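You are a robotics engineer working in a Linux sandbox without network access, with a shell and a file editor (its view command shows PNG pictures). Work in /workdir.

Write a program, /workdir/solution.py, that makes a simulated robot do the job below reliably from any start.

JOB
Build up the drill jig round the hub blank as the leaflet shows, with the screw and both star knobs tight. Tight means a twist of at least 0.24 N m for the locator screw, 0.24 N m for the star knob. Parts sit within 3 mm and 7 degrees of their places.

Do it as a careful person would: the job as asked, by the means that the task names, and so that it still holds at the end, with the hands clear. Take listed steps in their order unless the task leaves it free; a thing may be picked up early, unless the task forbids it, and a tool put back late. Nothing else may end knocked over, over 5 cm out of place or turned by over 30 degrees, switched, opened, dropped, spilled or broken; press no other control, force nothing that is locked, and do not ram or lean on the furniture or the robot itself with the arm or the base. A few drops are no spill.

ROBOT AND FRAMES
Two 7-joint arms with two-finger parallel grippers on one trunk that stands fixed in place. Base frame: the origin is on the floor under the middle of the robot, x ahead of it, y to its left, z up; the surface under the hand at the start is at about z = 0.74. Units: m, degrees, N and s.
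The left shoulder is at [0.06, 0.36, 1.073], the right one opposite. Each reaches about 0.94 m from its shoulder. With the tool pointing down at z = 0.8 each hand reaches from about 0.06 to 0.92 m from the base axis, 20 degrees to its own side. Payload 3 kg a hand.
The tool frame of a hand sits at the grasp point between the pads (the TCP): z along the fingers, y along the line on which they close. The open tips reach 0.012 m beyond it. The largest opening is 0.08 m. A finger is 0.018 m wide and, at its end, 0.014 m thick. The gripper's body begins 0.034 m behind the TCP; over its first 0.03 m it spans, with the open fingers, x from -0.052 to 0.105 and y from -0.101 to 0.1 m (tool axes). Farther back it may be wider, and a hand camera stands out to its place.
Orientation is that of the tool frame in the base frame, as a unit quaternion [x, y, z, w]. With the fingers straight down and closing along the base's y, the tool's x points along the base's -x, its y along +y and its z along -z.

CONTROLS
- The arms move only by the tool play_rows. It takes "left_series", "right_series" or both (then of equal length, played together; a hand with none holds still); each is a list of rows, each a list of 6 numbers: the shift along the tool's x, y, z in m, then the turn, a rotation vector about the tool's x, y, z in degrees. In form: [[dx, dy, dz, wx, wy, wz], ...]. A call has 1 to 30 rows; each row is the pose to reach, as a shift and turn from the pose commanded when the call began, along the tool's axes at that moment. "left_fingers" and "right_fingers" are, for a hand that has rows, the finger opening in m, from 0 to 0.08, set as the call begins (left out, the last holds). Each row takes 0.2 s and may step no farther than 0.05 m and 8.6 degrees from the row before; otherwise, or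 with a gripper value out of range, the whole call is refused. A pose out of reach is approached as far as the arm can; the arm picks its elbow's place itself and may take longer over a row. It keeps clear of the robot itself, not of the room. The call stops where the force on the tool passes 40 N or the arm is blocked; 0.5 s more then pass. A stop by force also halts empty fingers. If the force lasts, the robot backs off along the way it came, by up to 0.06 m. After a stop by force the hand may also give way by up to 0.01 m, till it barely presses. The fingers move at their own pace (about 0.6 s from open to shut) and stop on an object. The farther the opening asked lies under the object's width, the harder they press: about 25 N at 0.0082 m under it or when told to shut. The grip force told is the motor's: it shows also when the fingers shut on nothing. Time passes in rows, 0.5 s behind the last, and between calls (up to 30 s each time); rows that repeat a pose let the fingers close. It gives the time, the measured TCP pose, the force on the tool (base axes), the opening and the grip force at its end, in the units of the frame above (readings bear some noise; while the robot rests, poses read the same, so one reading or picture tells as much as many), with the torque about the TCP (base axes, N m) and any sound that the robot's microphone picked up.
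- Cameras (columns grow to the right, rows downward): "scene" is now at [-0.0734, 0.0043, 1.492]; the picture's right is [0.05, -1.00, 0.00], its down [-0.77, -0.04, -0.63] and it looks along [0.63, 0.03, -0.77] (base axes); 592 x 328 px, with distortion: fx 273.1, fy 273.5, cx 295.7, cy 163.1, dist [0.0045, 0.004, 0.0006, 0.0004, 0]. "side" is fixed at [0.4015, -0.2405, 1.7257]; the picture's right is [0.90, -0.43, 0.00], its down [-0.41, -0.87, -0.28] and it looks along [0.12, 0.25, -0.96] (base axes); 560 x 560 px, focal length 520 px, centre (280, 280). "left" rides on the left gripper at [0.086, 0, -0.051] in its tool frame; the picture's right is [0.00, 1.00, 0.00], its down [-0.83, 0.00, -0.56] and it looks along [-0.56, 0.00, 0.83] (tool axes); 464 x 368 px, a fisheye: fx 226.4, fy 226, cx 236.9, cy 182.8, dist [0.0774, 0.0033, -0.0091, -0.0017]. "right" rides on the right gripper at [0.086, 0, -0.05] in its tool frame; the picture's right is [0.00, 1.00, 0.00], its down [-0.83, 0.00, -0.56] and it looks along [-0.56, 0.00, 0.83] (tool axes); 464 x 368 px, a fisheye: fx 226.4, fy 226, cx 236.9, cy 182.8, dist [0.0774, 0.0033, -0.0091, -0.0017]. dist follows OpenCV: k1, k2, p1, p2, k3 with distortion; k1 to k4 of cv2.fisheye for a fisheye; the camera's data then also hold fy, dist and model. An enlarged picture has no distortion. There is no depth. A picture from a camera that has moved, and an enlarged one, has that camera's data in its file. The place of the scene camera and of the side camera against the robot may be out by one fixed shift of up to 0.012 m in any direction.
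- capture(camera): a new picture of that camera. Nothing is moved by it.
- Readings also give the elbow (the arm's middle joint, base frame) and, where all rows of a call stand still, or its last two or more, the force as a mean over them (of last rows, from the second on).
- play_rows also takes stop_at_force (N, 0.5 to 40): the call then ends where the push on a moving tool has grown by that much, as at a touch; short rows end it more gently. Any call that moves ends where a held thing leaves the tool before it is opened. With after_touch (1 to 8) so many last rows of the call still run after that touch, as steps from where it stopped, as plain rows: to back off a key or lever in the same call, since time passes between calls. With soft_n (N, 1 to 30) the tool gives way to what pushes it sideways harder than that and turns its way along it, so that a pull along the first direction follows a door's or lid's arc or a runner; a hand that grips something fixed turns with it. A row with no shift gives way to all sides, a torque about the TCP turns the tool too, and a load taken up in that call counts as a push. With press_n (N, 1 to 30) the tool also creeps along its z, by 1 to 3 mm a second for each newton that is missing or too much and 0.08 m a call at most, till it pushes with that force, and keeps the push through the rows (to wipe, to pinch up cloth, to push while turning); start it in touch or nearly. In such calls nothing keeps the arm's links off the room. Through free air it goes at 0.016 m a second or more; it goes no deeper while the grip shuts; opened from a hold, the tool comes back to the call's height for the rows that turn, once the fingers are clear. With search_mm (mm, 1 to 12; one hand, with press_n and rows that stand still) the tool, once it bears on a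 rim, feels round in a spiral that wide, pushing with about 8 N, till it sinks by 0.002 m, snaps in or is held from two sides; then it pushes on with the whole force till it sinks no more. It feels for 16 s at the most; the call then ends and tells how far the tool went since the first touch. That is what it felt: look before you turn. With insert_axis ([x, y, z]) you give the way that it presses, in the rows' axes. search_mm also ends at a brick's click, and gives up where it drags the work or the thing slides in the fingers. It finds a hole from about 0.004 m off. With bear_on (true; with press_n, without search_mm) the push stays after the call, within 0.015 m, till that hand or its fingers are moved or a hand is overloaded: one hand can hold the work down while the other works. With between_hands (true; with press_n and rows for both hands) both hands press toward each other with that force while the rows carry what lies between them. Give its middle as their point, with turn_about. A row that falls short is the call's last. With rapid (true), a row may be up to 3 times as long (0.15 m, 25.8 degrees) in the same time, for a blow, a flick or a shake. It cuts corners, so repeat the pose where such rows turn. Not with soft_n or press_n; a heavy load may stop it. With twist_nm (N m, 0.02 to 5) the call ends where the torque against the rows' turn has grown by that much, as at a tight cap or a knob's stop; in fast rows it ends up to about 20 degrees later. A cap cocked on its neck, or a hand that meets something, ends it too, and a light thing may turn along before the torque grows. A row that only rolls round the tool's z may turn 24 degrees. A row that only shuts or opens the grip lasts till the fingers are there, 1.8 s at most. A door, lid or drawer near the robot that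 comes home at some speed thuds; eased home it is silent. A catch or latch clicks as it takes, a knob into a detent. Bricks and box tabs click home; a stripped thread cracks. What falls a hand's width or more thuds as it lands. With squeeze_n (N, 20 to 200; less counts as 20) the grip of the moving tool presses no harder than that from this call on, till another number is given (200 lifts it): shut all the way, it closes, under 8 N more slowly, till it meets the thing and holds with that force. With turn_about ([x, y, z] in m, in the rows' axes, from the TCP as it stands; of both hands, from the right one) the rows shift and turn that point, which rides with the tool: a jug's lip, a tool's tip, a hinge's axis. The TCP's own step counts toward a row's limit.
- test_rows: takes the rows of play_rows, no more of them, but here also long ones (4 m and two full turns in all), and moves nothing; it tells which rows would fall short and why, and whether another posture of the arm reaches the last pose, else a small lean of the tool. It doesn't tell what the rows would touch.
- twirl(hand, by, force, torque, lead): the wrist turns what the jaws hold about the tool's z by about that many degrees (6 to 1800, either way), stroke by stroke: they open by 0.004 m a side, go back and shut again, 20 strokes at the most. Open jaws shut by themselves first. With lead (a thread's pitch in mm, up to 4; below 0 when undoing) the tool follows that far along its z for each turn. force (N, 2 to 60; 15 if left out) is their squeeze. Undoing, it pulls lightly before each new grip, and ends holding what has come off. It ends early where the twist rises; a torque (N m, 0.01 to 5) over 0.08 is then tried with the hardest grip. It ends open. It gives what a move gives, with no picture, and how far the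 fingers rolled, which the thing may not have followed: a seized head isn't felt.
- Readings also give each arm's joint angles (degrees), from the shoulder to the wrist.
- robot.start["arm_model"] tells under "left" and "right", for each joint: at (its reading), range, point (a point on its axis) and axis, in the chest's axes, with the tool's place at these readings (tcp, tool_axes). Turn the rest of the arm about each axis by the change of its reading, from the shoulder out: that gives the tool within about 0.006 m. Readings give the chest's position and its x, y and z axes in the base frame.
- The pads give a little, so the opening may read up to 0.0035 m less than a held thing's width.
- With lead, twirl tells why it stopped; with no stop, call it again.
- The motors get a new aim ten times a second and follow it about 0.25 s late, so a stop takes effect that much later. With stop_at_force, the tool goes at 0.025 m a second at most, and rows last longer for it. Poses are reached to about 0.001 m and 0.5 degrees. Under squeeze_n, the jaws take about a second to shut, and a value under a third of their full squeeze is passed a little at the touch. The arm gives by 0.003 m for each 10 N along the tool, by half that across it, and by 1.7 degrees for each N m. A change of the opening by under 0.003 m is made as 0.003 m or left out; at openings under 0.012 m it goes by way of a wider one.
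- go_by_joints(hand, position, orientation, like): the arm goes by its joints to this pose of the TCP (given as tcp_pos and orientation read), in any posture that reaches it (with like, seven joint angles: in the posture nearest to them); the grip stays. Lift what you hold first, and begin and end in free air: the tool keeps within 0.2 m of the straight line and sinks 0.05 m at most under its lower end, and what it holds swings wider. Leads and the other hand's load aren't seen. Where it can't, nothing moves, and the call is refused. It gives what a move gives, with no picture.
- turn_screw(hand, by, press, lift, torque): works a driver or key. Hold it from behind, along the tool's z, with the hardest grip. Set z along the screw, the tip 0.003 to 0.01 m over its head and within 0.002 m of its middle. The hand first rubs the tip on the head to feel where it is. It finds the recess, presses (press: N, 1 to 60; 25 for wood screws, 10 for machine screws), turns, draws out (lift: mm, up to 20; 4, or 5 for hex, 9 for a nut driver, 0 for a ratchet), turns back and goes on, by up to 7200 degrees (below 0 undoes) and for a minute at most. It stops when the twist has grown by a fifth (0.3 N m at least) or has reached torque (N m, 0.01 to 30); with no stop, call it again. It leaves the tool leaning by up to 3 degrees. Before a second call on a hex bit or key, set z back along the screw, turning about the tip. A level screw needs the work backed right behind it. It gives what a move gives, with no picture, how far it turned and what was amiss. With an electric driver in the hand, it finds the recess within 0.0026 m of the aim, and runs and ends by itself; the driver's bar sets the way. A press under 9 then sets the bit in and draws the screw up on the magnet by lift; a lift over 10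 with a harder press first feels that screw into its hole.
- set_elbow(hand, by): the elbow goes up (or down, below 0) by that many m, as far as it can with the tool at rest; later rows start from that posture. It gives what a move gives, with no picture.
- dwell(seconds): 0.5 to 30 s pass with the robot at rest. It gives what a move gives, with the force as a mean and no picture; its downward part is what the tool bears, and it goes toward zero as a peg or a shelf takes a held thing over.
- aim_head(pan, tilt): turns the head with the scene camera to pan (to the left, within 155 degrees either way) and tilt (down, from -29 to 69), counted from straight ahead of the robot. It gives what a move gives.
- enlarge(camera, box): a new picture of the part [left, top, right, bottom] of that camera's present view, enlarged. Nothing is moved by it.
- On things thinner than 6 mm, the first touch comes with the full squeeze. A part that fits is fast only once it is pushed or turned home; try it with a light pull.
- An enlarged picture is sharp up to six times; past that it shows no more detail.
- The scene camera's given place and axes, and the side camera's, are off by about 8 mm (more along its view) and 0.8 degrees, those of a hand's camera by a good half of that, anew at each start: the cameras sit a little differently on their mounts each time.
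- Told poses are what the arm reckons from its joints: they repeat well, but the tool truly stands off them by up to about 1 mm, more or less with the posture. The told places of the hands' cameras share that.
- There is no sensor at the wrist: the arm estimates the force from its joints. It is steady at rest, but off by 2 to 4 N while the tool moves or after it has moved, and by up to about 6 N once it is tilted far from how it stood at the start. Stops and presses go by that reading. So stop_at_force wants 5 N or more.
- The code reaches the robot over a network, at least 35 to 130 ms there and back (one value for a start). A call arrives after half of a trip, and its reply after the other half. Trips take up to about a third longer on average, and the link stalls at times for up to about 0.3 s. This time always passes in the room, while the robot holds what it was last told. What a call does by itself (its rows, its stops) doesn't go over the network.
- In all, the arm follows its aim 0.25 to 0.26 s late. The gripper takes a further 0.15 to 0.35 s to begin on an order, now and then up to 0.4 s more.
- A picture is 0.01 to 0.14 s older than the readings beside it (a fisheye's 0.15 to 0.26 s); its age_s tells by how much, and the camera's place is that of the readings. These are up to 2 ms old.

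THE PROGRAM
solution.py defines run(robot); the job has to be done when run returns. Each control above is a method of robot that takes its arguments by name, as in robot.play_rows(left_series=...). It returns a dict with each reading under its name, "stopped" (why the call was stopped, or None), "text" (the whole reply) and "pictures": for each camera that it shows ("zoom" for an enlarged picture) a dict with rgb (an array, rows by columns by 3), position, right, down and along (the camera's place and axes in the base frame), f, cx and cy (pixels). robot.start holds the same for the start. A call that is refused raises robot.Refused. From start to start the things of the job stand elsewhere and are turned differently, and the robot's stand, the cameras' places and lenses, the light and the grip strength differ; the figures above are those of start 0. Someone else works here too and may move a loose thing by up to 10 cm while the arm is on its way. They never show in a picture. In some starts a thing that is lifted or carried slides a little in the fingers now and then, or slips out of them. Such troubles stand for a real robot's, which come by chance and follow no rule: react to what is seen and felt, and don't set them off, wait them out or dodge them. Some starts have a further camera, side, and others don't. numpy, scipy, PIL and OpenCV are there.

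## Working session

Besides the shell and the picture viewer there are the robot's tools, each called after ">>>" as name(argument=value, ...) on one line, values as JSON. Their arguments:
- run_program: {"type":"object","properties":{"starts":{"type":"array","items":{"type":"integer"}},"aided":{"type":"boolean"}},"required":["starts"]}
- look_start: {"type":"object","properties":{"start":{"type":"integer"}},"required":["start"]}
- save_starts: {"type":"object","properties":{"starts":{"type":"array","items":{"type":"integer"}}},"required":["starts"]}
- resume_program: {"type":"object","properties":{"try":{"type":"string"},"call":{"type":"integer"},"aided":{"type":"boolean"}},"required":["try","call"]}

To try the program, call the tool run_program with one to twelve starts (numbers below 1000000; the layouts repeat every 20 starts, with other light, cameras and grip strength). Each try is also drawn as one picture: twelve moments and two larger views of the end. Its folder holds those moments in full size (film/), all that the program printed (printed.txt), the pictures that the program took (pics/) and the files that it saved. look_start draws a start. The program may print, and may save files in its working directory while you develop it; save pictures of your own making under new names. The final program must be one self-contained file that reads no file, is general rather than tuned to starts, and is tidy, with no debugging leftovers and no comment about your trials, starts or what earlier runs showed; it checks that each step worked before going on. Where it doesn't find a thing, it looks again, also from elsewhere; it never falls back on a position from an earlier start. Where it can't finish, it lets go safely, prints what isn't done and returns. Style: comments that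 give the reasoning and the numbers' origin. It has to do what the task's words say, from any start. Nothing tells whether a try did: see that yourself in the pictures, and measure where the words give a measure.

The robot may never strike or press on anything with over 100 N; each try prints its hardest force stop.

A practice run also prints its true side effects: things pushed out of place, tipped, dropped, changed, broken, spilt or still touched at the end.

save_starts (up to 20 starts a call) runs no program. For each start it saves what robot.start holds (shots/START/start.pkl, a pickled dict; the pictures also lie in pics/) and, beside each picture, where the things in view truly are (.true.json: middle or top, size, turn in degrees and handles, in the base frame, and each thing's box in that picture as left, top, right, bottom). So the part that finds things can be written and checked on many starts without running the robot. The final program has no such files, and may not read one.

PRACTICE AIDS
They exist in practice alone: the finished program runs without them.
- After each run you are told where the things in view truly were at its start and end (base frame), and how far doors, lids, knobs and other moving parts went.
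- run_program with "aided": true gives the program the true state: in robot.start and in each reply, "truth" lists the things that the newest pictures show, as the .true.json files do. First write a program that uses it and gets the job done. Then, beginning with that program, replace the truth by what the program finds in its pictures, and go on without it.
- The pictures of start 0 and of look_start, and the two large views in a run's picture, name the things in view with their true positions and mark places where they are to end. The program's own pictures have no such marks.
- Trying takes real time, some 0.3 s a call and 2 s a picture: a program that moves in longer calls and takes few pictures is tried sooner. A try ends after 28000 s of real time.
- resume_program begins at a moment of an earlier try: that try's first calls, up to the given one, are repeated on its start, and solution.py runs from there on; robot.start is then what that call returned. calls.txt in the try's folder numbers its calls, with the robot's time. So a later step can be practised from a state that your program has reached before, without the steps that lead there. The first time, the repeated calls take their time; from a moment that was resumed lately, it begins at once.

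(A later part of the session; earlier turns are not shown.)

```bash
cd /workdir && ls -la . src dev dev/src_019 && wc -l src/*.py dev/src_019/*.py
```

```text
.:
total 180
drwxr-xr-x  9 agent agent  4096 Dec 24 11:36 .
drwxr-xr-x 22 root  root   4096 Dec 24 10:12 ..
drwx------  3 agent agent  4096 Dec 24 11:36 .config
-rw-r--r--  1 agent agent 51487 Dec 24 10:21 alltruth.pkl
drwxr-xr-x  4 agent agent  4096 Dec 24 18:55 dev
drwxr-xr-x  2 agent agent  4096 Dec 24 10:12 pics
drwxr-xr-x 58 agent agent  4096 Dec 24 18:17 runs
drwxr-xr-x 22 agent agent  4096 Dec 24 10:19 shots
-rw-r--r--  1 agent agent 92603 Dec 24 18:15 solution.py
drwxr-xr-x  2 agent agent  4096 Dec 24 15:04 src
drwxr-xr-x  3 agent agent  4096 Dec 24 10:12 start0

dev:
total 176
drwxr-xr-x 4 agent agent  4096 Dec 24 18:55 .
drwxr-xr-x 9 agent agent  4096 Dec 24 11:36 ..
drwxr-xr-x 2 agent agent  4096 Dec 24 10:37 __pycache__
-rw-r--r-- 1 agent agent  3437 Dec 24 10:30 cal0.py
-rw-r--r-- 1 agent agent  8267 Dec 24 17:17 core.py
-rw-r--r-- 1 agent agent  1871 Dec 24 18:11 costs.py
-rw-r--r-- 1 agent agent   320 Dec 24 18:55 ed.py
-rw-r--r-- 1 agent agent 53779 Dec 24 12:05 found.pkl
-rw-r--r-- 1 agent agent  1019 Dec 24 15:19 idall.py
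-rw-r--r-- 1 agent agent  1123 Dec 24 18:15 inject.py
-rw-r--r-- 1 agent agent   267 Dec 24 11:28 lg.sh
-rw-r--r-- 1 agent agent  3170 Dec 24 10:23 lib0.py
-rw-r--r-- 1 agent agent   176 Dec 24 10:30 m0_left.npy
-rw-r--r-- 1 agent agent    49 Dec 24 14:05 main.py
-rw-r--r-- 1 agent agent   246 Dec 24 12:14 mk.sh
-rw-r--r-- 1 agent agent   809 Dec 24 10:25 mont.py
-rw-r--r-- 1 agent agent 13133 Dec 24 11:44 mounts.pkl
drwxr-xr-x 2 agent agent  4096 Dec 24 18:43 src_019
-rw-r--r-- 1 agent agent   158 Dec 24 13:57 sub.py
-rw-r--r-- 1 agent agent  2008 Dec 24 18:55 tg.py
-rw-r--r-- 1 agent agent   225 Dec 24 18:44 tgm.py
-rw-r--r-- 1 agent agent  1129 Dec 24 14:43 x1.py
-rw-r--r-- 1 agent agent  1899 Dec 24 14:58 x2.py
-rw-r--r-- 1 agent agent  1388 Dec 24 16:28 x3.py
-rw-r--r-- 1 agent agent   718 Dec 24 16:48 x4.py
-rw-r--r-- 1 agent agent  1303 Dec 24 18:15 x5.py

dev/src_019:
total 100
drwxr-xr-x 2 agent agent  4096 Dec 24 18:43 .
drwxr-xr-x 4 agent agent  4096 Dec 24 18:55 ..
-rw-r--r-- 1 agent agent  3269 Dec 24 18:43 10_head.py
-rw-r--r-- 1 agent agent 14484 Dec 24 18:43 20_shapes.py
-rw-r--r-- 1 agent agent 13077 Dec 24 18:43 30_vision.py
-rw-r--r-- 1 agent agent 10919 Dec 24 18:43 40_arm.py
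-rw-r--r-- 1 agent agent  9501 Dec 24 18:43 50_bench.py
-rw-r--r-- 1 agent agent 31874 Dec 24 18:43 60_job.py

src:
total 100
drwxr-xr-x 2 agent agent  4096 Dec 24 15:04 .
drwxr-xr-x 9 agent agent  4096 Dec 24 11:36 ..
-rw-r--r-- 1 agent agent  3283 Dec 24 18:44 10_head.py
-rw-r--r-- 1 agent agent 14233 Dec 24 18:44 20_shapes.py
-rw-r--r-- 1 agent agent 14446 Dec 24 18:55 30_vision.py
-rw-r--r-- 1 agent agent 10919 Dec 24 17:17 40_arm.py
-rw-r--r-- 1 agent agent 10445 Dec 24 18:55 50_bench.py
-rw-r--r-- 1 agent agent 31874 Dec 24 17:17 60_job.py
   120 src/10_head.py
   291 src/20_shapes.py
   291 src/30_vision.py
   217 src/40_arm.py
   201 src/50_bench.py
   608 src/60_job.py
   121 dev/src_019/10_head.py
   292 dev/src_019/20_shapes.py
   269 dev/src_019/30_vision.py
   217 dev/src_019/40_arm.py
   179 dev/src_019/50_bench.py
   608 dev/src_019/60_job.py
  3414 total
```

```bash
cd /workdir && cat src/0*.py src/1*.py src/2*.py
```

```text
"""Builds up the hub drill jig as its leaflet shows.

Lengths are in metres and angles in degrees unless a name says otherwise.
"""
import itertools
from functools import cached_property

import cv2
import numpy as np
from scipy import ndimage
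from scipy.optimize import least_squares
from scipy.spatial.transform import Rotation

MM = 0.001
TABLE = 0.74  # the bench top, as the task gives it
UP = np.array([0.0, 0.0, 1.0])
DOWN = np.diag([-1.0, 1.0, -1.0])  # the tool's axes: fingers down, closing along y


def turn(vector):
    """Matrix of a rotation vector given in degrees."""
    return Rotation.from_rotvec(vector, degrees=True).as_matrix()


def turn_vector(matrix):
    return Rotation.from_matrix(matrix).as_rotvec(degrees=True)


def spin(angle):
    return turn(UP * angle)


def length(vector):
    return np.linalg.norm(vector, axis=-1)


def unit(vector):
    return vector / np.maximum(length(vector), 1e-12)[..., None]


def swing(a, b):
    """The shortest rotation that takes direction a to direction b."""
    axis = np.cross(a, b)
    return turn(unit(axis) * np.degrees(np.arctan2(length(axis), a @ b)))


def heading(vector):
    return np.degrees(np.arctan2(vector[1], vector[0]))


def wrap(angle, period=360.0):
    return (angle + period / 2) % period - period / 2


def grid(*axes):
    return np.stack(np.meshgrid(*axes, indexing="ij"), -1).reshape(-1, len(axes))


def steps(reach, step):
    """Evenly spaced values from -reach to reach."""
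    count = int(round(reach / step))
    return np.arange(-count, count + 1) * step


class Pose:
    """Place and axes of a hand, a camera or a part."""

    def __init__(self, pos, axes=None):
        self.pos = np.array(pos, float)
        self.axes = np.eye(3) if axes is None else np.array(axes, float)

    def __matmul__(self, other):
        return Pose(self.out(other.pos), self.axes @ other.axes)

    def inverse(self):
        return Pose(-self.pos @ self.axes, self.axes.T)

    def out(self, points):
        return np.asarray(points) @ self.axes.T + self.pos

    def into(self, points):
        return (np.asarray(points) - self.pos) @ self.axes

    def moved(self, shift):
        return Pose(self.pos + shift, self.axes)

    def raised(self, height):
        return self.moved(UP * height)

    def turned(self, vector, point):
        """Turned by a rotation vector about a point of its own."""
        pivot = self.out(point)
        return Pose(pivot + turn(vector) @ (self.pos - pivot), turn(vector) @ self.axes)

    def spun(self, angle, point=(0, 0, 0)):
        return self.turned(UP * angle, point)

    def at_height(self, z):
        return self.raised(z - self.pos[2])

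    def matches(self, other, distance=MM, angle=0.5):
        return length(self.pos - other.pos) < distance and length(turn_vector(self.axes @ other.axes.T)) < angle

    def nudged(self, step):
        """Shifted by step[:3] and turned about its origin by step[3:] (radians)."""
        return Pose(self.pos + step[:3], turn(np.degrees(step[3:])) @ self.axes)

    @property
    def axis(self):
        return self.axes[:, 2]

    @property
    def yaw(self):
        return heading(self.axes[:, 0])

    @property
    def tilt(self):
        return np.degrees(np.arccos(np.clip(self.axis[2], -1, 1)))


# ---------------------------------------------------------------------------
# Shapes. A shape gives the edges that a camera at `eye` sees of it, as points
# with tangents in its own frame: origin under its middle, z up when it stands.
# All sizes were measured in calibrated close-ups and are written in mm.
# ---------------------------------------------------------------------------

def loop(points):
    return points, unit(np.roll(points, -1, 0) - np.roll(points, 1, 0))


def ring(radius, height, centre=(0, 0), lobes=0.0):
    """A level circle, or with `lobes` the wavy rim of a six-pointed star."""
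    count = int(np.clip(radius / MM * 5, 24, 72))
    angle = np.arange(count) * 2 * np.pi / count
    reach = radius + lobes * np.cos(6 * angle)
    return loop(np.c_[centre[0] + reach * np.cos(angle), centre[1] + reach * np.sin(angle),
                      np.full(count, height)])


def line(start, end, spacing=1.5 * MM):
    start, end = np.array(start, float), np.array(end, float)
    count = int(np.clip(length(end - start) / spacing, 3, 24))
    share = (np.arange(count)[:, None] + 0.5) / count
    return start + share * (end - start), np.tile(unit(end - start), (count, 1))


def flanks(eye, radius, low, high, centre=(0, 0)):
    """The two lines that bound an upright cylinder against its background."""
    towards = eye[:2] - centre
    if length(towards) < 1.5 * radius:
        return []
    half = np.arccos(radius / length(towards))
    angles = np.radians(heading(towards)) + np.array([-half, half])
    feet = np.asarray(centre) + radius * np.c_[np.cos(angles), np.sin(angles)]
    return [line([*foot, low], [*foot, high]) for foot in feet]


def behind_cylinder(points, eye, radius, low, high, centre=(0, 0)):
    """Which points an upright cylinder hides; it is taken a little small to spare its own edges."""
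    radius, low, high = radius - 0.3 * MM, low + 0.1 * MM, high - 0.1 * MM
    ray = eye - points + 1e-9
    cuts = (np.array([low, high]) - points[:, 2:]) / ray[:, 2:]
    enter, leave = np.maximum(cuts.min(1), 0), np.minimum(cuts.max(1), 1)
    start, run = points[:, :2] - centre, ray[:, :2]
    nearest = np.clip(-(start * run).sum(1) / (run * run).sum(1), enter, leave)
    return (enter < leave) & (length(start + nearest[:, None] * run) < radius)


def behind_box(points, eye, low, high):
    ray = eye - points + 1e-9
    first, second = (low - points) / ray, (high - points) / ray
    enter = np.maximum(np.minimum(first, second).max(1), 0)
    return enter < np.minimum(np.maximum(first, second).min(1), 1)


def rectangle(half, height):
    corners = [np.r_[half * signs, height] for signs in ((1, 1), (1, -1), (-1, -1), (-1, 1))]
    return [line(a, b) for a, b in zip(corners, corners[1:] + corners[:1])]


def spaced(low, high):
    """Values from low to high that lie at most 3 mm apart."""
    return np.linspace(low, high, 1 + int(np.ceil((high - low) / (3 * MM) - 1e-6)))


def cylinder_skin(radius, low, high, centre=(0, 0)):
    """Points all over a cylinder's side and ends."""
    circles = [(radius, z) for z in spaced(low, high)] + [(r, z) for r in spaced(0, radius)[:-1] for z in (low, high)]
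    return np.array([level(r, angle, z) + [*centre, 0] for r, z in circles
                     for angle in np.linspace(0, 360, 4 + 4 * int(r / (2 * MM)), endpoint=False)])


class Shape:
    cylinders = ()  # (radius, from, to[, centre]) of what hides things behind it
    grip = width = 0.0  # the TCP's height over its foot, and the fingers' opening, when it is held
    grip_yaws = seat_yaws = np.arange(0, 360, 10)  # the ways the hand may be turned against it, and it in its seat
    pitches = (0, 10, -10, 20, -20, 30, -30)  # the ways the hand may lean about its closing line
    lobes = 0.0
    sway = 0.3  # the tilt between the pads that a picture of it can tell
    search_yaws = (0,)  # the turns at which it looks different
    most_tilt = 180  # beyond this it cannot be righted once it has fallen
    rolls = (0,)  # the turns about its axis that a search for it has to start from once it has fallen

    @property
    def opening(self):
        """The fingers' opening that leaves 5 mm on each side of it."""
        return self.width + 3 * self.lobes + 10 * MM

    @property
    def heart(self):
        """The middle of its painted patch in a picture."""
        return UP * 0.6 * self.height

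    @property
    def pinch_spots(self):
        """The points at which the hand may aim when it has fallen."""
        return np.arange(-6 * MM, self.height + 6 * MM, 2 * MM)[:, None] * UP

    def pinch_yaws(self, up):
        """The directions across its axis in which pads can close on it; `up` is the vertical in its frame."""
        return heading(up) + np.arange(0, 360, 15)

    @cached_property
    def skin(self):
        """Points all over it."""
        return np.vstack([self.flats(), *(cylinder_skin(*cylinder) for cylinder in self.cylinders)])

    def flats(self):
        """Points on the faces that belong to none of its cylinders."""
        return np.zeros((0, 3))

    def hides(self, points, eye):
        hidden = np.zeros(len(points), bool)
        for cylinder in self.cylinders:
            hidden |= behind_cylinder(points, eye, *cylinder)
        return hidden

    def edges(self, eye):
        points, tangents = (np.concatenate(column) for column in zip(*self.curves(eye)))
        seen = ~self.hides(points, eye)
        return points[seen], tangents[seen]


class Turned(Shape):
    """A stack of cylinders (radius, from, to) with circular edges (radius, height)."""

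    def __init__(self, name, paint, grip, width, stack, rings, lobes=0.0, most_tilt=180):
        self.name, self.paint, self.most_tilt = name, paint, most_tilt
        self.grip, self.width, self.lobes = np.array([grip, width, lobes]) * MM
        if lobes:
            self.grip_yaws = np.arange(0, 360, 60)  # two lobes on each pad
            self.search_yaws, self.rolls = steps(30, 5), (0, 30)
        self.stack = np.array(stack) * MM
        self.height = self.stack[-1, 2]
        widest = self.stack[:, 0].max()
        self.radius = widest + self.lobes
        self.rings = [ring(r, h, lobes=self.lobes * (r > 0.8 * widest)) for r, h in np.array(rings) * MM]
        self.cylinders = [(r - self.lobes * (r == widest) / 2, low, high) for r, low, high in self.stack]
        self.smooth = [row for row in self.stack if not (lobes and row[0] == widest)]

    def curves(self, eye):
        return self.rings + [flank for row in self.smooth for flank in flanks(eye, *row)]


def level(radius, angle, height=0.0):
    return np.array([radius * np.cos(np.radians(angle)), radius * np.sin(np.radians(angle)), height])


class Base(Shape):
    """The jig's base; its x points from the recess to the single rear hole, the studs lie on y."""
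    name, paint = "jig base", "steel"
    half = np.array([55, 90]) * MM
    height, stud_top, stud_radius = np.array([20, 86.4, 5]) * MM
    holes = [level(36 * MM, angle, 20 * MM) for angle in (0, 120, 240)]
    studs = [level(72 * MM, angle) for angle in (90, -90)]
    cylinders = [(5 * MM, 20 * MM, 86 * MM, stud[:2]) for stud in studs]

    def curves(self, eye):
        curves = rectangle(self.half, self.height) + [ring(12.6 * MM, self.height)]
        curves += [ring(4.3 * MM, self.height, hole[:2]) for hole in self.holes]
        for stud in self.studs:
            curves += flanks(eye, self.stud_radius, self.height, self.stud_top - 14 * MM, stud[:2])
            curves += [ring(4.1 * MM, self.stud_top, stud[:2])]
        return curves

    def flats(self):
        return grid(*(spaced(-half, half) for half in self.half), [self.height])


class Plate(Shape):
    """The bush plate: a rhombus with round corners, long along y, with a handle in its middle."""
    name, paint = "bush plate", "red"
    thickness, height, radius, grip, width = np.array([12, 37, 87, 30, 20]) * MM
    grip_yaws = seat_yaws = np.array([0, 180])  # so that the hand's camera sees both stud holes
    search_yaws, rolls = steps(90, 4), np.arange(0, 180, 8)
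    heart, most_tilt, pinch_spots = UP * thickness, 75, [UP * grip]
    large_holes = [level(35 * MM, angle, 12 * MM) for angle in (135, -45)]
    small_holes = [level(35 * MM, angle, 12 * MM) for angle in (45, -135)]
    cylinders = [(9 * MM, 12 * MM, 26 * MM), (10 * MM, 26 * MM, 36 * MM)]

    def __init__(self):
        # The rim is the hull of three circles: its reach in a direction is the largest of theirs.
        angle = np.radians(np.arange(0, 360, 2))
        self.normals = np.c_[np.cos(angle), np.sin(angle)]
        circles = np.array([(0, 72, 15), (0, -72, 15), (0, 0, 52)]) * MM
        reaches = self.normals @ circles[:, :2].T + circles[:, 2]
        self.reach, touched = reaches.max(1), circles[reaches.argmax(1)]
        hull = touched[:, :2] + touched[:, 2:] * self.normals
        hull = np.vstack([hull, hull[:1]])
        run = np.r_[0, np.cumsum(length(np.diff(hull, axis=0)))]
        even = np.linspace(0, run[-1], 120, endpoint=False)
        self.rim = np.c_[np.interp(even, run, hull[:, 0]), np.interp(even, run, hull[:, 1])]

    def curves(self, eye):
        curves = [loop(np.c_[self.rim, np.full(len(self.rim), self.thickness)])]
        for holes, radius in ((self.large_holes, 8.7), (self.small_holes, 6.7), (Base.studs, 5.8)):
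            curves += [ring(radius * MM, self.thickness, hole[:2]) for hole in holes]
        return curves + flanks(eye, *self.cylinders[1])

    def flats(self):
        top = grid(spaced(-self.radius, self.radius), spaced(-self.radius, self.radius))
        top = np.vstack([top[(top @ self.normals.T < self.reach).all(1)], self.rim])
        return np.vstack([np.c_[top, np.full(len(top), self.thickness)], np.c_[self.rim, np.zeros(len(self.rim))]])

    def hides(self, points, eye):
        hidden = super().hides(points, eye)
        for height in (0, self.thickness - 0.1 * MM):
            share = (height - points[:, 2]) / (eye[2] - points[:, 2])
            crossing = points[:, :2] + share[:, None] * (eye - points)[:, :2]
            hidden |= (share > 0) & (crossing @ self.normals.T < self.reach).all(1)
        return hidden


class Tip(Shape):
    """The six-sided end of the key's shaft, where it is when the key stands in its block."""
    name = "key's tip"
    low, high = np.array([6, 15]) * MM

    def curves(self, eye):
        ends = [line(*(level(3.46 * MM, a, self.low) for a in (angle, angle + 60)), 0.6 * MM)
                for angle in range(0, 360, 60) if level(1, angle + 30) @ eye > 0]
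        return ends + flanks(eye, 3.1 * MM, self.low, self.high)


class Key(Shape):
    """The hex key, standing on its tip: a shaft under a T-handle with round edges that lies along x."""
    name, paint = "hex key", "yellow"
    height, radius, grip, width, rounding = np.array([112.5, 37, 100.5, 16, 3.5]) * MM
    half = np.array([36, 8, 10]) * MM  # of the handle
    grip_yaws, pitches, sway = np.array([0, 180]), (0,), 1.5
    search_yaws, rolls = steps(90, 6), np.arange(0, 180, 20)
    heart = UP * (height - half[2])
    cylinders = np.array([(3, 6, 78.5), (5.5, 78.5, 92.5)]) * MM  # the shaft and its collar
    pinch_spots = np.r_[np.arange(20, 80, 4)[:, None] * MM * UP, heart + steps(24 * MM, 8 * MM)[:, None] * [1, 0, 0]]

    def pinch_yaws(self, up):
        return 0, 90, 180, 270

    def curves(self, eye):
        curves = TIP.curves(eye) + flanks(eye, 3.1 * MM, TIP.high, 78.5 * MM)
        core = self.half - self.rounding
        for along, first, second in (np.roll(np.eye(3), k, 0) for k in range(3)):
            for a, b in itertools.product((first, -first), (second, -second)):
                edge = self.heart + (a + b) * core
                out = unit(np.cross(along, eye - edge))
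                out *= np.sign(out @ a)
                if out @ b > 0:  # only then does this round edge bound the handle against its background
                    edge = edge + out * self.rounding
                    curves.append(line(edge - along * core, edge + along * core))
        return curves

    def hides(self, points, eye):
        inner = self.half - 0.5 * self.rounding
        return behind_box(points, eye, self.heart - inner, self.heart + inner)

    def flats(self):
        points = grid(*(spaced(-half, half) for half in self.half))
        return self.heart + points[np.isclose(abs(points), self.half).any(1)]


class Block(Shape):
    """The square block in whose middle the key stands."""
    name = "key's block"
    half, height = np.array([30, 30]) * MM, 38.5 * MM
    search_yaws = steps(45, 3)

    def curves(self, eye):
        return rectangle(self.half, self.height)


# The open tips reach 12 mm past the TCP; each grip height leaves them 1 to 4 mm over the
# surface below the gripped stretch once the part is in place.
BASE, PLATE, TIP, KEY, BLOCK = Base(), Plate(), Tip(), Key(), Block()
LOCATOR = Turned("centre locator", "steel", 24, 24, [(12, 0, 24.3), (10.1, 24.3, 27)],
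                 [(12, 1), (12, 24.3), (10.1, 27), (4.4, 27), (4.4, 0)])
SCREW = Turned("locator screw", "black", 49.5, 13, [(4, 0, 35), (9, 35, 35.6), (6.5, 35.6, 42.6)],
               [(4, 0.7), (9, 35.3), (6.4, 42.6), (3.8, 42.6)])
BUTTON = Turned("rest button", "blue", 23, 18, [(3.9, 0, 9), (9, 9, 17), (8, 17, 18.6)],
                [(3.7, 0.4), (9, 9), (8, 18.6)])
HUB = Turned("hub blank", "steel", 25, 40, [(46, 0, 9.8), (20, 9.8, 28)],
             [(46, 0.5), (46, 9.8), (20.2, 9.8), (20.1, 28), (12.4, 28), (12.4, 0)], most_tilt=75)
SLEEVE = Turned("spacer sleeve", "steel", 39, 22, [(11, 0, 41), (10.2, 41, 42)],
                [(11, 1), (11, 41), (10.2, 42), (5.4, 42), (5.4, 0)], most_tilt=90)
KNOB = Turned("star knob", "black", 23, 31, [(10, 0, 9.7), (16.2, 9.7, 22.6)],
              [(10.1, 0.3), (16.25, 9.7), (16.25, 21.4), (15.1, 22.6), (6.5, 22.6), (5.3, 0)], lobes=1.6)
LARGE_BUSH = Turned("large drill bush", "black", 25.5, 22, [(7.9, 0, 12), (10.9, 12, 22)],
                    [(7.4, 0.7), (10.9, 12), (10.9, 22), (4.5, 22), (4.5, 0)])
SMALL_BUSH = Turned("small drill bush", "brass", 25.5, 18, [(5.9, 0, 12), (8.9, 12, 22)],
                    [(5.6, 0.9), (8.9, 12), (8.9, 22), (2.5, 22), (2.5, 0)])

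cat: 'src/0*.py': No such file or directory
```

```bash
cd /workdir && cat src/30_vision.py src/40_arm.py
```

```text
# ---------------------------------------------------------------------------
# Pictures, and fitting shapes to their edges
# ---------------------------------------------------------------------------

def sample(image, pixels):
    """Bilinear values of an image at pixels of any array shape; zero outside it."""
    flat = pixels.reshape(-1, 2).astype(np.float32)
    padded = np.resize(flat, (-(-len(flat) // 512), 512, 2))  # remap wants a modest width
    values = cv2.remap(image, padded, None, cv2.INTER_LINEAR)
    return values.reshape(padded.shape[0] * 512, -1)[:len(flat)].reshape(*pixels.shape[:-1], -1)


class Lens:
    """The geometry of one picture: a pinhole, or a fisheye by OpenCV's model."""

    def __init__(self, picture, pose):
        self.pose = pose
        self.focal = np.array([picture["f"], picture.get("fy", picture["f"])])
        self.centre = np.array([picture["cx"], picture["cy"]])
        self.size = np.array(picture["rgb"].shape[1::-1])
        self.bend = picture["dist"] if picture.get("model") == "fisheye" else None

    def project(self, points):
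        local = self.pose.into(points)
        if self.bend is None:
            return local[..., :2] / np.maximum(local[..., 2:], 1e-3) * self.focal + self.centre
        angle = np.arctan2(length(local[..., :2]), local[..., 2])
        bent = angle * np.polyval([*self.bend[::-1], 1], angle ** 2)
        return unit(local[..., :2]) * bent[..., None] * self.focal + self.centre

    def inside(self, pixels, margin=2):
        return ((pixels > margin) & (pixels < self.size - 1 - margin)).all(-1)

    def on_level(self, pixels, height):
        """Where the rays of an enlarged picture's pixels meet a level plane."""
        rays = np.c_[(np.reshape(pixels, (-1, 2)) - self.centre) / self.focal, np.ones(np.size(pixels) // 2)]
        rays = rays @ self.pose.axes.T
        return self.pose.pos + rays * (height - self.pose.pos[2]) / np.minimum(rays[:, 2:], -0.3)

    def pixel_size(self, point):
        return length(point - self.pose.pos) / self.focal[0]


class Area:
    """A rectangle of the bench, cut into square cells."""

    def __init__(self, low, high, cell):
        self.low, self.cell = np.array(low[:2]), cell
        self.shape = tuple(np.ceil((np.array(high[:2]) - self.low) / cell).astype(int))

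    def place(self, cells, height):
        cells = np.asarray(cells)
        return np.concatenate([self.low + cells * self.cell, np.broadcast_to(height, cells.shape[:-1])[..., None]], -1)

    def points(self, height):
        return self.place(np.moveaxis(np.indices(self.shape), 0, -1), height)

    def cells(self, points):
        cells = np.round((points[..., :2] - self.low) / self.cell).astype(int)
        return tuple(np.clip(cells, 0, np.subtract(self.shape, 1)).T)


def told_camera(picture):
    axes = np.column_stack([picture["right"], picture["down"], picture["along"]])
    return Pose(picture["position"], Rotation.from_matrix(axes).as_matrix())


class View(Lens):
    """A hand camera's picture, with the camera's calibrated pose and the hand's pose and opening."""

    def __init__(self, picture, side, mount, tool, opening):
        self.side, self.told = side, told_camera(picture)
        super().__init__(picture, self.told @ mount)
        self.rgb, self.tool, self.opening = picture["rgb"], tool, opening
        self.blockers = []  # (shape, pose) of things known to stand in the picture
        # In the logarithm, edges on black parts count like those on bright ones.
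        self.shade = np.log(self.rgb.astype(np.float32) + 20)
        self.fields = {}

    @cached_property
    def colours(self):
        """Warmth, greenness and lightness of each pixel against the bench top's, as logarithms.

        The colour cast changes from picture to picture. The bench top serves as
        the reference because it is the bluest large surface in sight.
        """
        logs = np.log(cv2.GaussianBlur(self.rgb.astype(np.float32), (0, 0), 1.2) + 8)
        colours = logs @ np.array([[1, -0.5, 1 / 3], [0, 1, 1 / 3], [-1, -0.5, 1 / 3]], np.float32)
        some = colours[::4, ::4].reshape(-1, 3)
        bench = some[abs(some[:, 0] - np.percentile(some[:, 0], 12)) < 0.08]
        colours -= np.median(bench, 0)
        colours[self.rgb.min(2) > 245, :2] = 0.2, 0  # a burnt-out highlight has lost its hue: it counts as steel
        return colours

    @cached_property
    def fine_slopes(self):
        return self.slopes(1.0)

    def slopes(self, blur):
        smooth = cv2.GaussianBlur(self.shade, (0, 0), blur)
        return [cv2.Sobel(smooth, -1, *order, scale=blur / 8) for order in ((1, 0), (0, 1))]

    def from_above(self, image, area, height):
        """The image as it lies on a level plane, in the cells of an Area."""
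        points = area.points(height)
        return sample(image, self.project(points)), self.shows(points.reshape(-1, 3)).reshape(area.shape)

    def edge_field(self, blur):
        """Per pixel the edge's doubled direction as a vector, whose length saturates at 1.

        Doubling makes dark-to-bright and bright-to-dark the same, as shiny
        parts need, and lets clutter average out to zero.
        """
        blur = float(np.clip(2 ** (round(2 * np.log2(blur)) / 2), 0.7, 8))
        if blur not in self.fields:
            across, down = self.slopes(max(0.7, blur * 0.6))
            field = np.stack([(across ** 2 - down ** 2).mean(2), 2 * (across * down).mean(2)], 2)
            field /= length(field)[..., None] + 0.03 ** 2  # half value: a step of 8 % in brightness
            self.fields[blur] = cv2.GaussianBlur(field, (0, 0), blur * 0.5)
        return self.fields[blur]

    def shows(self, points, own=None):
        """Which points lie in the picture, hidden neither by the fingers nor by another shape."""
        seen = self.inside(self.project(points))
        for shape, pose in self.blockers:
            if shape is not own:
                seen &= ~shape.hides(pose.into(points), pose.into(self.pose.pos))
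        local, eye = self.tool.into(points), self.tool.into(self.pose.pos)
        for low, high in hand_boxes(self.opening)[:7]:
            seen &= ~behind_box(local, eye, low - 0.5 * MM, high + 0.5 * MM)
        return seen

    def outline(self, shape, pose):
        """The shape's visible edge points (base frame), their pixels and their normals there."""
        points, tangents = shape.edges(pose.into(self.pose.pos))
        points, tangents = pose.out(points), tangents @ pose.axes.T
        seen = self.shows(points, shape)
        points, tangents = points[seen], tangents[seen]
        pixels = self.project(points)
        along = unit(self.project(points + 0.1 * MM * tangents) - pixels)
        return points, pixels, along[:, ::-1] * [1, -1]


def agreement(views, shape, pose, shifts, slack):
    """How well the shape's edges match the views (0 to 1) at each shift, within `slack`."""
    total, count = np.zeros(len(shifts)), 0
    for view in views:
        points, _, normals = view.outline(shape, pose)
        if len(points):
            stride = 1 + min(len(shifts) // 200, len(points) // 50)  # a wide search makes do with fewer points
            field = view.edge_field(slack / view.pixel_size(pose.pos))
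            found = sample(field, view.project(points[::stride] + shifts[:, None]))
            wanted = np.c_[normals[:, 0] ** 2 - normals[:, 1] ** 2, 2 * normals.prod(1)][::stride]
            total += np.einsum("spk,pk->s", found, wanted) * len(points) / len(wanted)
            count += len(points)
    return total / max(count, 30)


def match(views, shape, pose, slack=0.3 * MM):
    return agreement(views, shape, pose, np.zeros((1, 3)), slack)[0]


def search(views, shape, poses, shifts, slack):
    """The best of the poses, each tried at all shifts."""
    scores = np.array([agreement(views, shape, pose, shifts, slack) for pose in poses])
    which, where = np.unravel_index(scores.argmax(), scores.shape)
    return poses[which].moved(shifts[where])


def edge_gaps(view, shape, pose, reach):
    """Looks across each edge of the shape for the picture's edge.

    Gives the points, the direction in which each one's move shows in the
    picture, how far it has to move that way, and a weight.
    """
    points, pixels, normals = view.outline(shape, pose)
    if not len(points):
        return points, points, np.zeros(0), np.zeros(0)
    span = max(reach / view.pixel_size(pose.pos), 1.5)
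    offsets = steps(1.5 * span, 0.5)
    spots = pixels[:, None] + offsets[:, None] * normals[:, None]
    across, down = (sample(slope, spots) for slope in view.fine_slopes)
    strength = length(across * normals[:, None, :1] + down * normals[:, None, 1:])
    peak = np.zeros_like(strength, bool)
    peak[:, 1:-1] = (strength[:, 1:-1] >= strength[:, :-2]) & (strength[:, 1:-1] > strength[:, 2:])
    merit = peak * strength / (strength + 0.1) * np.exp(-0.5 * (offsets / span) ** 2)
    rows, best = np.arange(len(points)), np.clip(merit.argmax(1), 1, len(offsets) - 2)
    before, at, after = (strength[rows, best + k] for k in (-1, 0, 1))
    gap = offsets[best] + 0.25 * np.clip((before - after) / (before - 2 * at + after - 1e-9), -1, 1)
    # Pixels along the normal for a metre along each of the base's axes.
    rate = np.stack([((view.project(points + 0.1 * MM * axis) - pixels) * normals).sum(1)
                     for axis in np.eye(3)], 1) / (0.1 * MM)
    weight = peak[rows, best] * at ** 2 / (at ** 2 + 0.04 ** 2)
    return points, unit(rate), gap / length(rate), weight


def robust_step(design, gaps, weights, prior, drift, scale):
    """Least squares that discounts gaps over `scale`; `prior` holds the unknowns' deviations.

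    Neighbouring edge points err together, so each counts as good to 0.5 mm only.
    """
    step = np.zeros(design.shape[1])
    for _ in range(6):
        trust = weights / (1 + ((gaps - design @ step) / scale) ** 2) / (0.5 * MM) ** 2
        step = np.linalg.solve((design.T * trust) @ design + np.diag(prior ** -2.0),
                               (design.T * trust) @ gaps - drift / prior ** 2)
    return step


def deviations(shift, rise, tilt, yaw):
    return np.r_[shift, shift, rise, np.radians([tilt, tilt, yaw])]


def refine(views, shape, pose, prior, reach=1.2 * MM):
    """Shifts the shape, and turns it about its grip point, until its edges lie on the pictures' edges."""
    drift, pivot = np.zeros(6), Pose(UP * shape.grip)
    for span in np.geomspace(reach, 0.35 * MM, 5):
        found = [edge_gaps(view, shape, pose, span) for view in views]
        points, ways, gaps, weights = (np.concatenate(column) for column in zip(*found))
        design = np.c_[ways, np.cross(points - pose.out(pivot.pos), ways)]
        step = robust_step(design, gaps, weights, prior, drift, span / 2)
        pose, drift = (pose @ pivot).nudged(step) @ pivot.inverse(), drift + step
    return pose


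def locate(views, shape, pose, reach, prior, yaws=(0,), plane=np.eye(3)):
    """Finds a shape whose place is known to within `reach` in a plane; gives its pose and its match."""
    step = np.clip(reach / 6, 0.5 * MM, 4 * MM)
    poses = [pose.spun(yaw, shape.heart) for yaw in yaws]
    pose = search(views, shape, poses, grid(steps(reach, step), steps(reach, step), [0]) @ plane.T, step)
    pose = refine(views, shape, pose, prior, max(step, 1.2 * MM))
    return pose, match(views, shape, pose)


def attitudes(shape):
    """The ways in which a fallen shape may be turned, with its axis in directions 15 degrees apart."""
    for tilt in range(0, shape.most_tilt + 1, 15):
        count = max(round(24 * np.sin(np.radians(tilt))), 1)
        for angle, roll in itertools.product(np.arange(count) * 360 / count, shape.rolls):
            yield turn(level(tilt, angle)) @ spin(roll)


def tumble(views, shape, places, slack):
    """The ten likeliest poses of a shape that may be turned anyhow, with its heart near one of the places."""
    middle, around = places.mean(0), grid(*[(-1, 0, 1)] * 3)
    poses = [Pose(middle - axes @ shape.heart, axes) for axes in attitudes(shape)]
    scores = np.array([agreement(views, shape, pose, places - middle, slack) for pose in poses])
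    for which in np.argsort(-scores.max(1))[:10]:
        pose = poses[which].moved(places[scores[which].argmax()] - middle)
        for scale in (1, 0.7, 0.5, 0.35):
            turned = [pose.turned(8 * scale * way, shape.heart) for way in around[length(around) <= 1]]
            pose = search(views, shape, turned, around * slack * scale, slack * scale)
        yield refine(views, shape, pose, deviations(3 * MM, 3 * MM, 6, 6))


def fit_mount(views, fits, jig):
    """The camera's offset on its mount, and the jig's pose, from the jig as fitted in each view alone."""
    marks = np.array([*BASE.holes, *(stud + UP * BASE.height for stud in BASE.studs)])
    seen = [view.project(fit.out(marks)) for view, fit in zip(views, fits)]
    prior = np.r_[[5 * MM] * 3, np.radians([0.5] * 3), deviations(0.02, 0.02, 0.4, 10)]

    def unpack(values):
        return Pose(np.zeros(3)).nudged(values[:6]), jig.nudged(values[6:])

    def errors(values):
        mount, pose = unpack(values)
        gaps = []
        for view, pixels in zip(views, seen):
            view.pose = view.told @ mount
            gaps.append((view.project(pose.out(marks)) - pixels) * view.pixel_size(pose.pos))
        return np.r_[np.ravel(gaps) / (0.3 * MM), values / prior]

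    best = least_squares(errors, np.zeros(12), x_scale=prior, loss="soft_l1").x
    return *unpack(best), np.sqrt(np.mean(errors(best)[:-12] ** 2)) * 0.3 * MM


def hand_boxes(opening):
    """The hand as boxes (low corner, high corner) in the tool frame: fingers first, then the rest."""
    half = opening / 2 / MM
    boxes = []
    for width, inner, outer, back, front in ((9, 0.5, 14, -7, 12), (10, 5, 20, -16, -7),
                                             (10.5, 6, 27, -34, -16)):
        boxes += [((-width, half + inner, back), (width, half + outer, front)),
                  ((-width, -half - outer, back), (width, -half - inner, front))]
    boxes += [((-23, -101, -100), (23, 101, -34)),  # body
              ((-52, -17, -100), (-23, 17, -48)),  # the small box on its back
              ((23, -17, -100), (106, 17, -48)),  # camera and its arm
              ((-48, -105, -300), (48, 105, -100))]  # wrist, with its handle and cable
    return np.array(boxes) * MM


# ---------------------------------------------------------------------------
# One arm with its gripper and camera
# ---------------------------------------------------------------------------

class Trouble(Exception):
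    """A step did not work as planned."""


def hand_axes(yaw, lean=np.zeros(3)):
    """The tool's axes: pointing down, turned by `yaw`, then leant by a level rotation vector."""
    return turn(lean) @ spin(yaw) @ DOWN


class Arm:
    def __init__(self, robot, side):
        self.robot, self.side = robot, side
        self.sign = 1 if side == "left" else -1
        self.model = robot.start["arm_model"][side]
        self.shoulder = np.add(robot.start["chest position"], self.model["point"][0])
        self.parking = Pose([0.35, self.sign * 0.5, 1.05], DOWN)  # clear of the work and of the other arm
        self.read(robot.start)
        self.aim = self.pose  # rows count from the pose last commanded
        self.held = None  # a Thing, with its pose in the tool frame
        self.rest = None  # the resting pose in which that thing can be set down
        self.lens_picture = robot.start["pictures"][side]
        self.told_mount = self.pose.inverse() @ told_camera(self.lens_picture)
        self.mount = Pose(np.zeros(3))  # the true camera in the frame of the told one

    def read(self, reply):
        self.pose = Pose(reply[self.side + "_tcp_pos"],
                         Rotation.from_quat(reply[self.side + "_orientation"]).as_matrix())
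        self.opening = reply[self.side + "_width"]
        self.elbow = np.array(reply[self.side + "_elbow"])
        return reply

    def middle_yaw(self, pos):
        """The yaw at which the last joint (-209 to 119 degrees) is in the middle of its range."""
        return heading(pos - self.shoulder) - self.sign * 45

    def spare_reach(self, tool):
        """How much farther the elbow could stretch at this pose.

        The wrist's centre lies 0.21 behind the TCP and 0.088 beside the tool's
        axis, and gets at most 0.719 away from the shoulder.
        """
        shoulder = tool.into(self.shoulder) + [0, 0, 0.21]
        return 0.719 - np.hypot(length(shoulder[:2]) - 0.088, shoulder[2])

    def cramped(self, places):
        """How much too near the shoulder a place is: within 0.3 the elbow is fully bent and has to swing out."""
        return np.maximum(0.3 - length((places - self.shoulder)[..., :2]), 0)

    def within_reach(self, tool):
        """The pose, drawn towards the shoulder or away from it as far as it has to be."""
        lacking = max(20 * MM - self.spare_reach(tool), 0) - self.cramped(tool.pos)
        return tool.moved(lacking * unit((self.shoulder - tool.pos) * [1, 1, 0]))

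    def lift_elbow(self):
        """Left to itself the elbow drifts sideways, until the arm meets the robot's head."""
        outwards = unit((self.pose.out([0, 0, -0.21]) - self.shoulder) * [1, 1, 0])
        if abs(np.cross(outwards, self.elbow - self.shoulder)[2]) > 0.1 and not self.cramped(self.pose.pos):
            self.read(self.robot.set_elbow(hand=self.side, by=0.3))

    @property
    def parked(self):
        return self.aim.matches(self.parking, 20 * MM, 10)

    def coordinates(self, pose):
        """Place, lean and yaw. Going straight in these never winds the wrist through its stop."""
        lean = swing(-UP, pose.axis)
        middle = self.middle_yaw(pose.pos)
        yaw = heading((lean.T @ pose.axes @ DOWN)[:, 0])
        return np.r_[pose.pos, turn_vector(lean), middle + wrap(yaw - middle)]

    def rows(self, poses):
        return [[*self.aim.into(pose.pos).tolist(), *turn_vector(self.aim.axes.T @ pose.axes).tolist()]
                for pose in poses]

    def play(self, poses, fingers=None, **options):
        options[self.side + "_series"] = self.rows(poses)
        if fingers is not None:
            options[self.side + "_fingers"] = float(np.clip(fingers, 0, 0.08))
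        reply = self.read(self.robot.play_rows(**options))
        # The robot does not tell its commanded pose, and stops and feeling moves change it. So the
        # reckoned one is drawn towards the measured one: gently while the gap is no more than the
        # joints' sticking (under 1 mm and half a degree), else all the way.
        shift = self.pose.pos - poses[-1].pos
        twist = turn_vector(self.pose.axes @ poses[-1].axes.T)
        self.aim = poses[-1].nudged(np.r_[shift * (1 if length(shift) > MM else 0.35),
                                          np.radians(twist) * (1 if length(twist) > 0.6 else 0.35)])
        return reply

    def work(self, control, **options):
        """Runs one of the robot's own routines, which leaves the hand where it ends."""
        reply = self.read(control(hand=self.side, **options))
        self.aim = self.pose
        return reply

    def path(self, start, goal, stride):
        """Rows from start to goal that speed up and slow down over two rows each."""
        first, change = self.coordinates(start), self.coordinates(goal) - self.coordinates(start)
        upright = max(length(first[3:6]), length(first[3:6] + change[3:6])) < 1
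        if upright and length(change[:3]) < MM:
            turning = abs(change[6]) / 20  # a pure roll may take 24 degrees a row, any other turn 8.6
        else:
            turning = (length(change[3:6]) + abs(change[6])) / 8.2
        need = max(length(change[:3]) / stride, turning)
        paces = np.ones(max(1, int(np.ceil(need))))
        if length(change[:3]) > 20 * MM and stride > 10 * MM:
            paces = np.r_[0.4, paces[1:], 0.45, 0.15]
        places = first + np.cumsum(paces / paces.sum())[:, None] * change
        return [Pose(place[:3], hand_axes(place[6], place[3:6])) for place in places]

    def go(self, *goals, stride=0.048, rest=0, fingers=None, **options):
        """Moves through the goals, each a pose or a list of rows; gives why it was stopped, or None."""
        poses = []
        for goal in goals:
            start = poses[-1] if poses else self.aim
            if isinstance(goal, list):
                poses += goal
            elif goal is goals[-1] and not poses or not start.matches(goal):
                poses += self.path(start, goal, stride)
        poses += poses[-1:] * rest
        while poses:
            # A call takes 30 rows, and a rotation vector is unique below half a turn only.
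            near = [length(turn_vector(self.aim.axes.T @ pose.axes)) < 150 for pose in poses[:30]]
            count = (near + [False]).index(False)
            stopped = self.play(poses[:count], fingers, **options)["stopped"]
            if stopped or not self.pose.matches(poses[count - 1], 8 * MM, 4):
                return stopped or "the pose is out of reach"
            poses, fingers = poses[count:], None
        return None

    def move(self, *goals, **options):
        """A move through free air."""
        stopped = self.go(*goals, **options)
        if stopped:
            raise Trouble(f"the {self.side} arm was stopped: {stopped}")

    def gap_to(self, goal):
        return length(self.pose.pos - goal.pos)

    def settle(self, goal):
        """A short move, repeated until the joints' sticking has left less than 0.4 mm sideways."""
        for _ in range(3):
            self.move(goal, stride=2 * MM, rest=1)
            if length((self.pose.pos - goal.pos)[:2]) < 0.4 * MM:
                return

    def search(self):
        """Has the robot feel round for the hole that the held thing has just missed."""
        self.play([self.aim] * 2, press_n=10, search_mm=3)
        self.aim = self.pose

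    def grip(self, opening):
        self.play([self.aim], fingers=opening)

    def seize(self, part, width):
        """Shuts the fingers on a part that stands between them."""
        hold = self.pose.inverse() @ part.pose
        hold.pos[1] = 0  # the pads centre it
        self.grip(0)
        self.held = Thing(part.shape, hold)
        if not -3.5 * MM < self.opening - width < 2 * MM:  # the pads give by up to 3.5 mm
            self.let_go()
            raise Trouble(f"the fingers did not close on the {part.shape.name}")

    def holds(self):
        return self.opening > 2.5 * MM

    def check_hold(self):
        if not self.holds():
            raise Trouble(f"the {self.held.shape.name} has slipped out of the fingers")

    def let_go(self):
        self.grip(self.held.shape.opening)
        self.held = None

    def tool_for(self, pose):
        """The tool's pose that brings the held thing to this one."""
        return pose @ self.held.pose.inverse()

    def see_held(self):
        """Measures the held thing again, as it may have slid down or turned between the pads."""
        self.check_hold()
        shape, hold = self.held
        views = [self.look(self.pose.out(self.held.middle), max(2 * shape.radius, shape.height) + 40 * MM)]
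        fits = []
        # One view cannot tell a shift along its ray, so a freer fit has to match clearly better.
        for slide, sway, handicap in ((0, 0, 0), (7 * MM, 0, 0.05), (7 * MM, 24, 0.2)):
            poses = [self.pose @ Pose(np.zeros(3), turn([0, pitch, 0])) @ hold for pitch in steps(sway, 3)]
            pose = search(views, shape, poses, -(steps(slide, 0.5 * MM) + 0.8 * slide)[:, None] * UP, 0.6 * MM)
            pose = refine(views, shape, pose, deviations(0.5 * MM, 0.5 * MM + slide / 7, shape.sway + sway / 12, 2))
            fits.append((match(views, shape, pose) - handicap, pose))
        pose = self.pose.inverse() @ max(fits, key=lambda fit: fit[0])[1]
        if shape is KEY:  # it keeps the lean that it had in its block, which only its tip shows well
            poses = [self.pose @ Pose(np.zeros(3), turn([0, pitch, 0])) @ pose for pitch in steps(6, 0.25)]
            pose = search(views, TIP, poses, steps(1.5 * MM, 0.25 * MM)[:, None] * self.pose.axes[:, 1], 0.4 * MM)
            if match(views, TIP, pose, 0.4 * MM) > 0.62:  # else it stands before something black
                self.held.pose = self.pose.inverse() @ pose
        elif pose.axis @ hold.axis > np.cos(np.radians(1.5)):  # too small a tilt to be told on a short part
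            self.held.pose = Pose(pose.pos, swing(pose.axis, hold.axis) @ pose.axes)
        else:
            self.held.pose = pose

    def look(self, point, span):
        """An enlarged picture, `span` wide at the point."""
        lens = Lens(self.lens_picture, self.pose @ self.told_mount @ self.mount)
        half = np.clip(span / 2 / lens.pixel_size(point), 36, 180)  # 36: it is sharp up to six times
        centre = np.clip(lens.project(np.array(point)), half, lens.size - half)
        return self.enlarge(np.r_[centre - half, centre + half].round().astype(int).tolist())

    def enlarge(self, box):
        picture = self.robot.enlarge(camera=self.side, box=box)["pictures"]["zoom"]
        return View(picture, self.side, self.mount, self.pose, self.opening)
```

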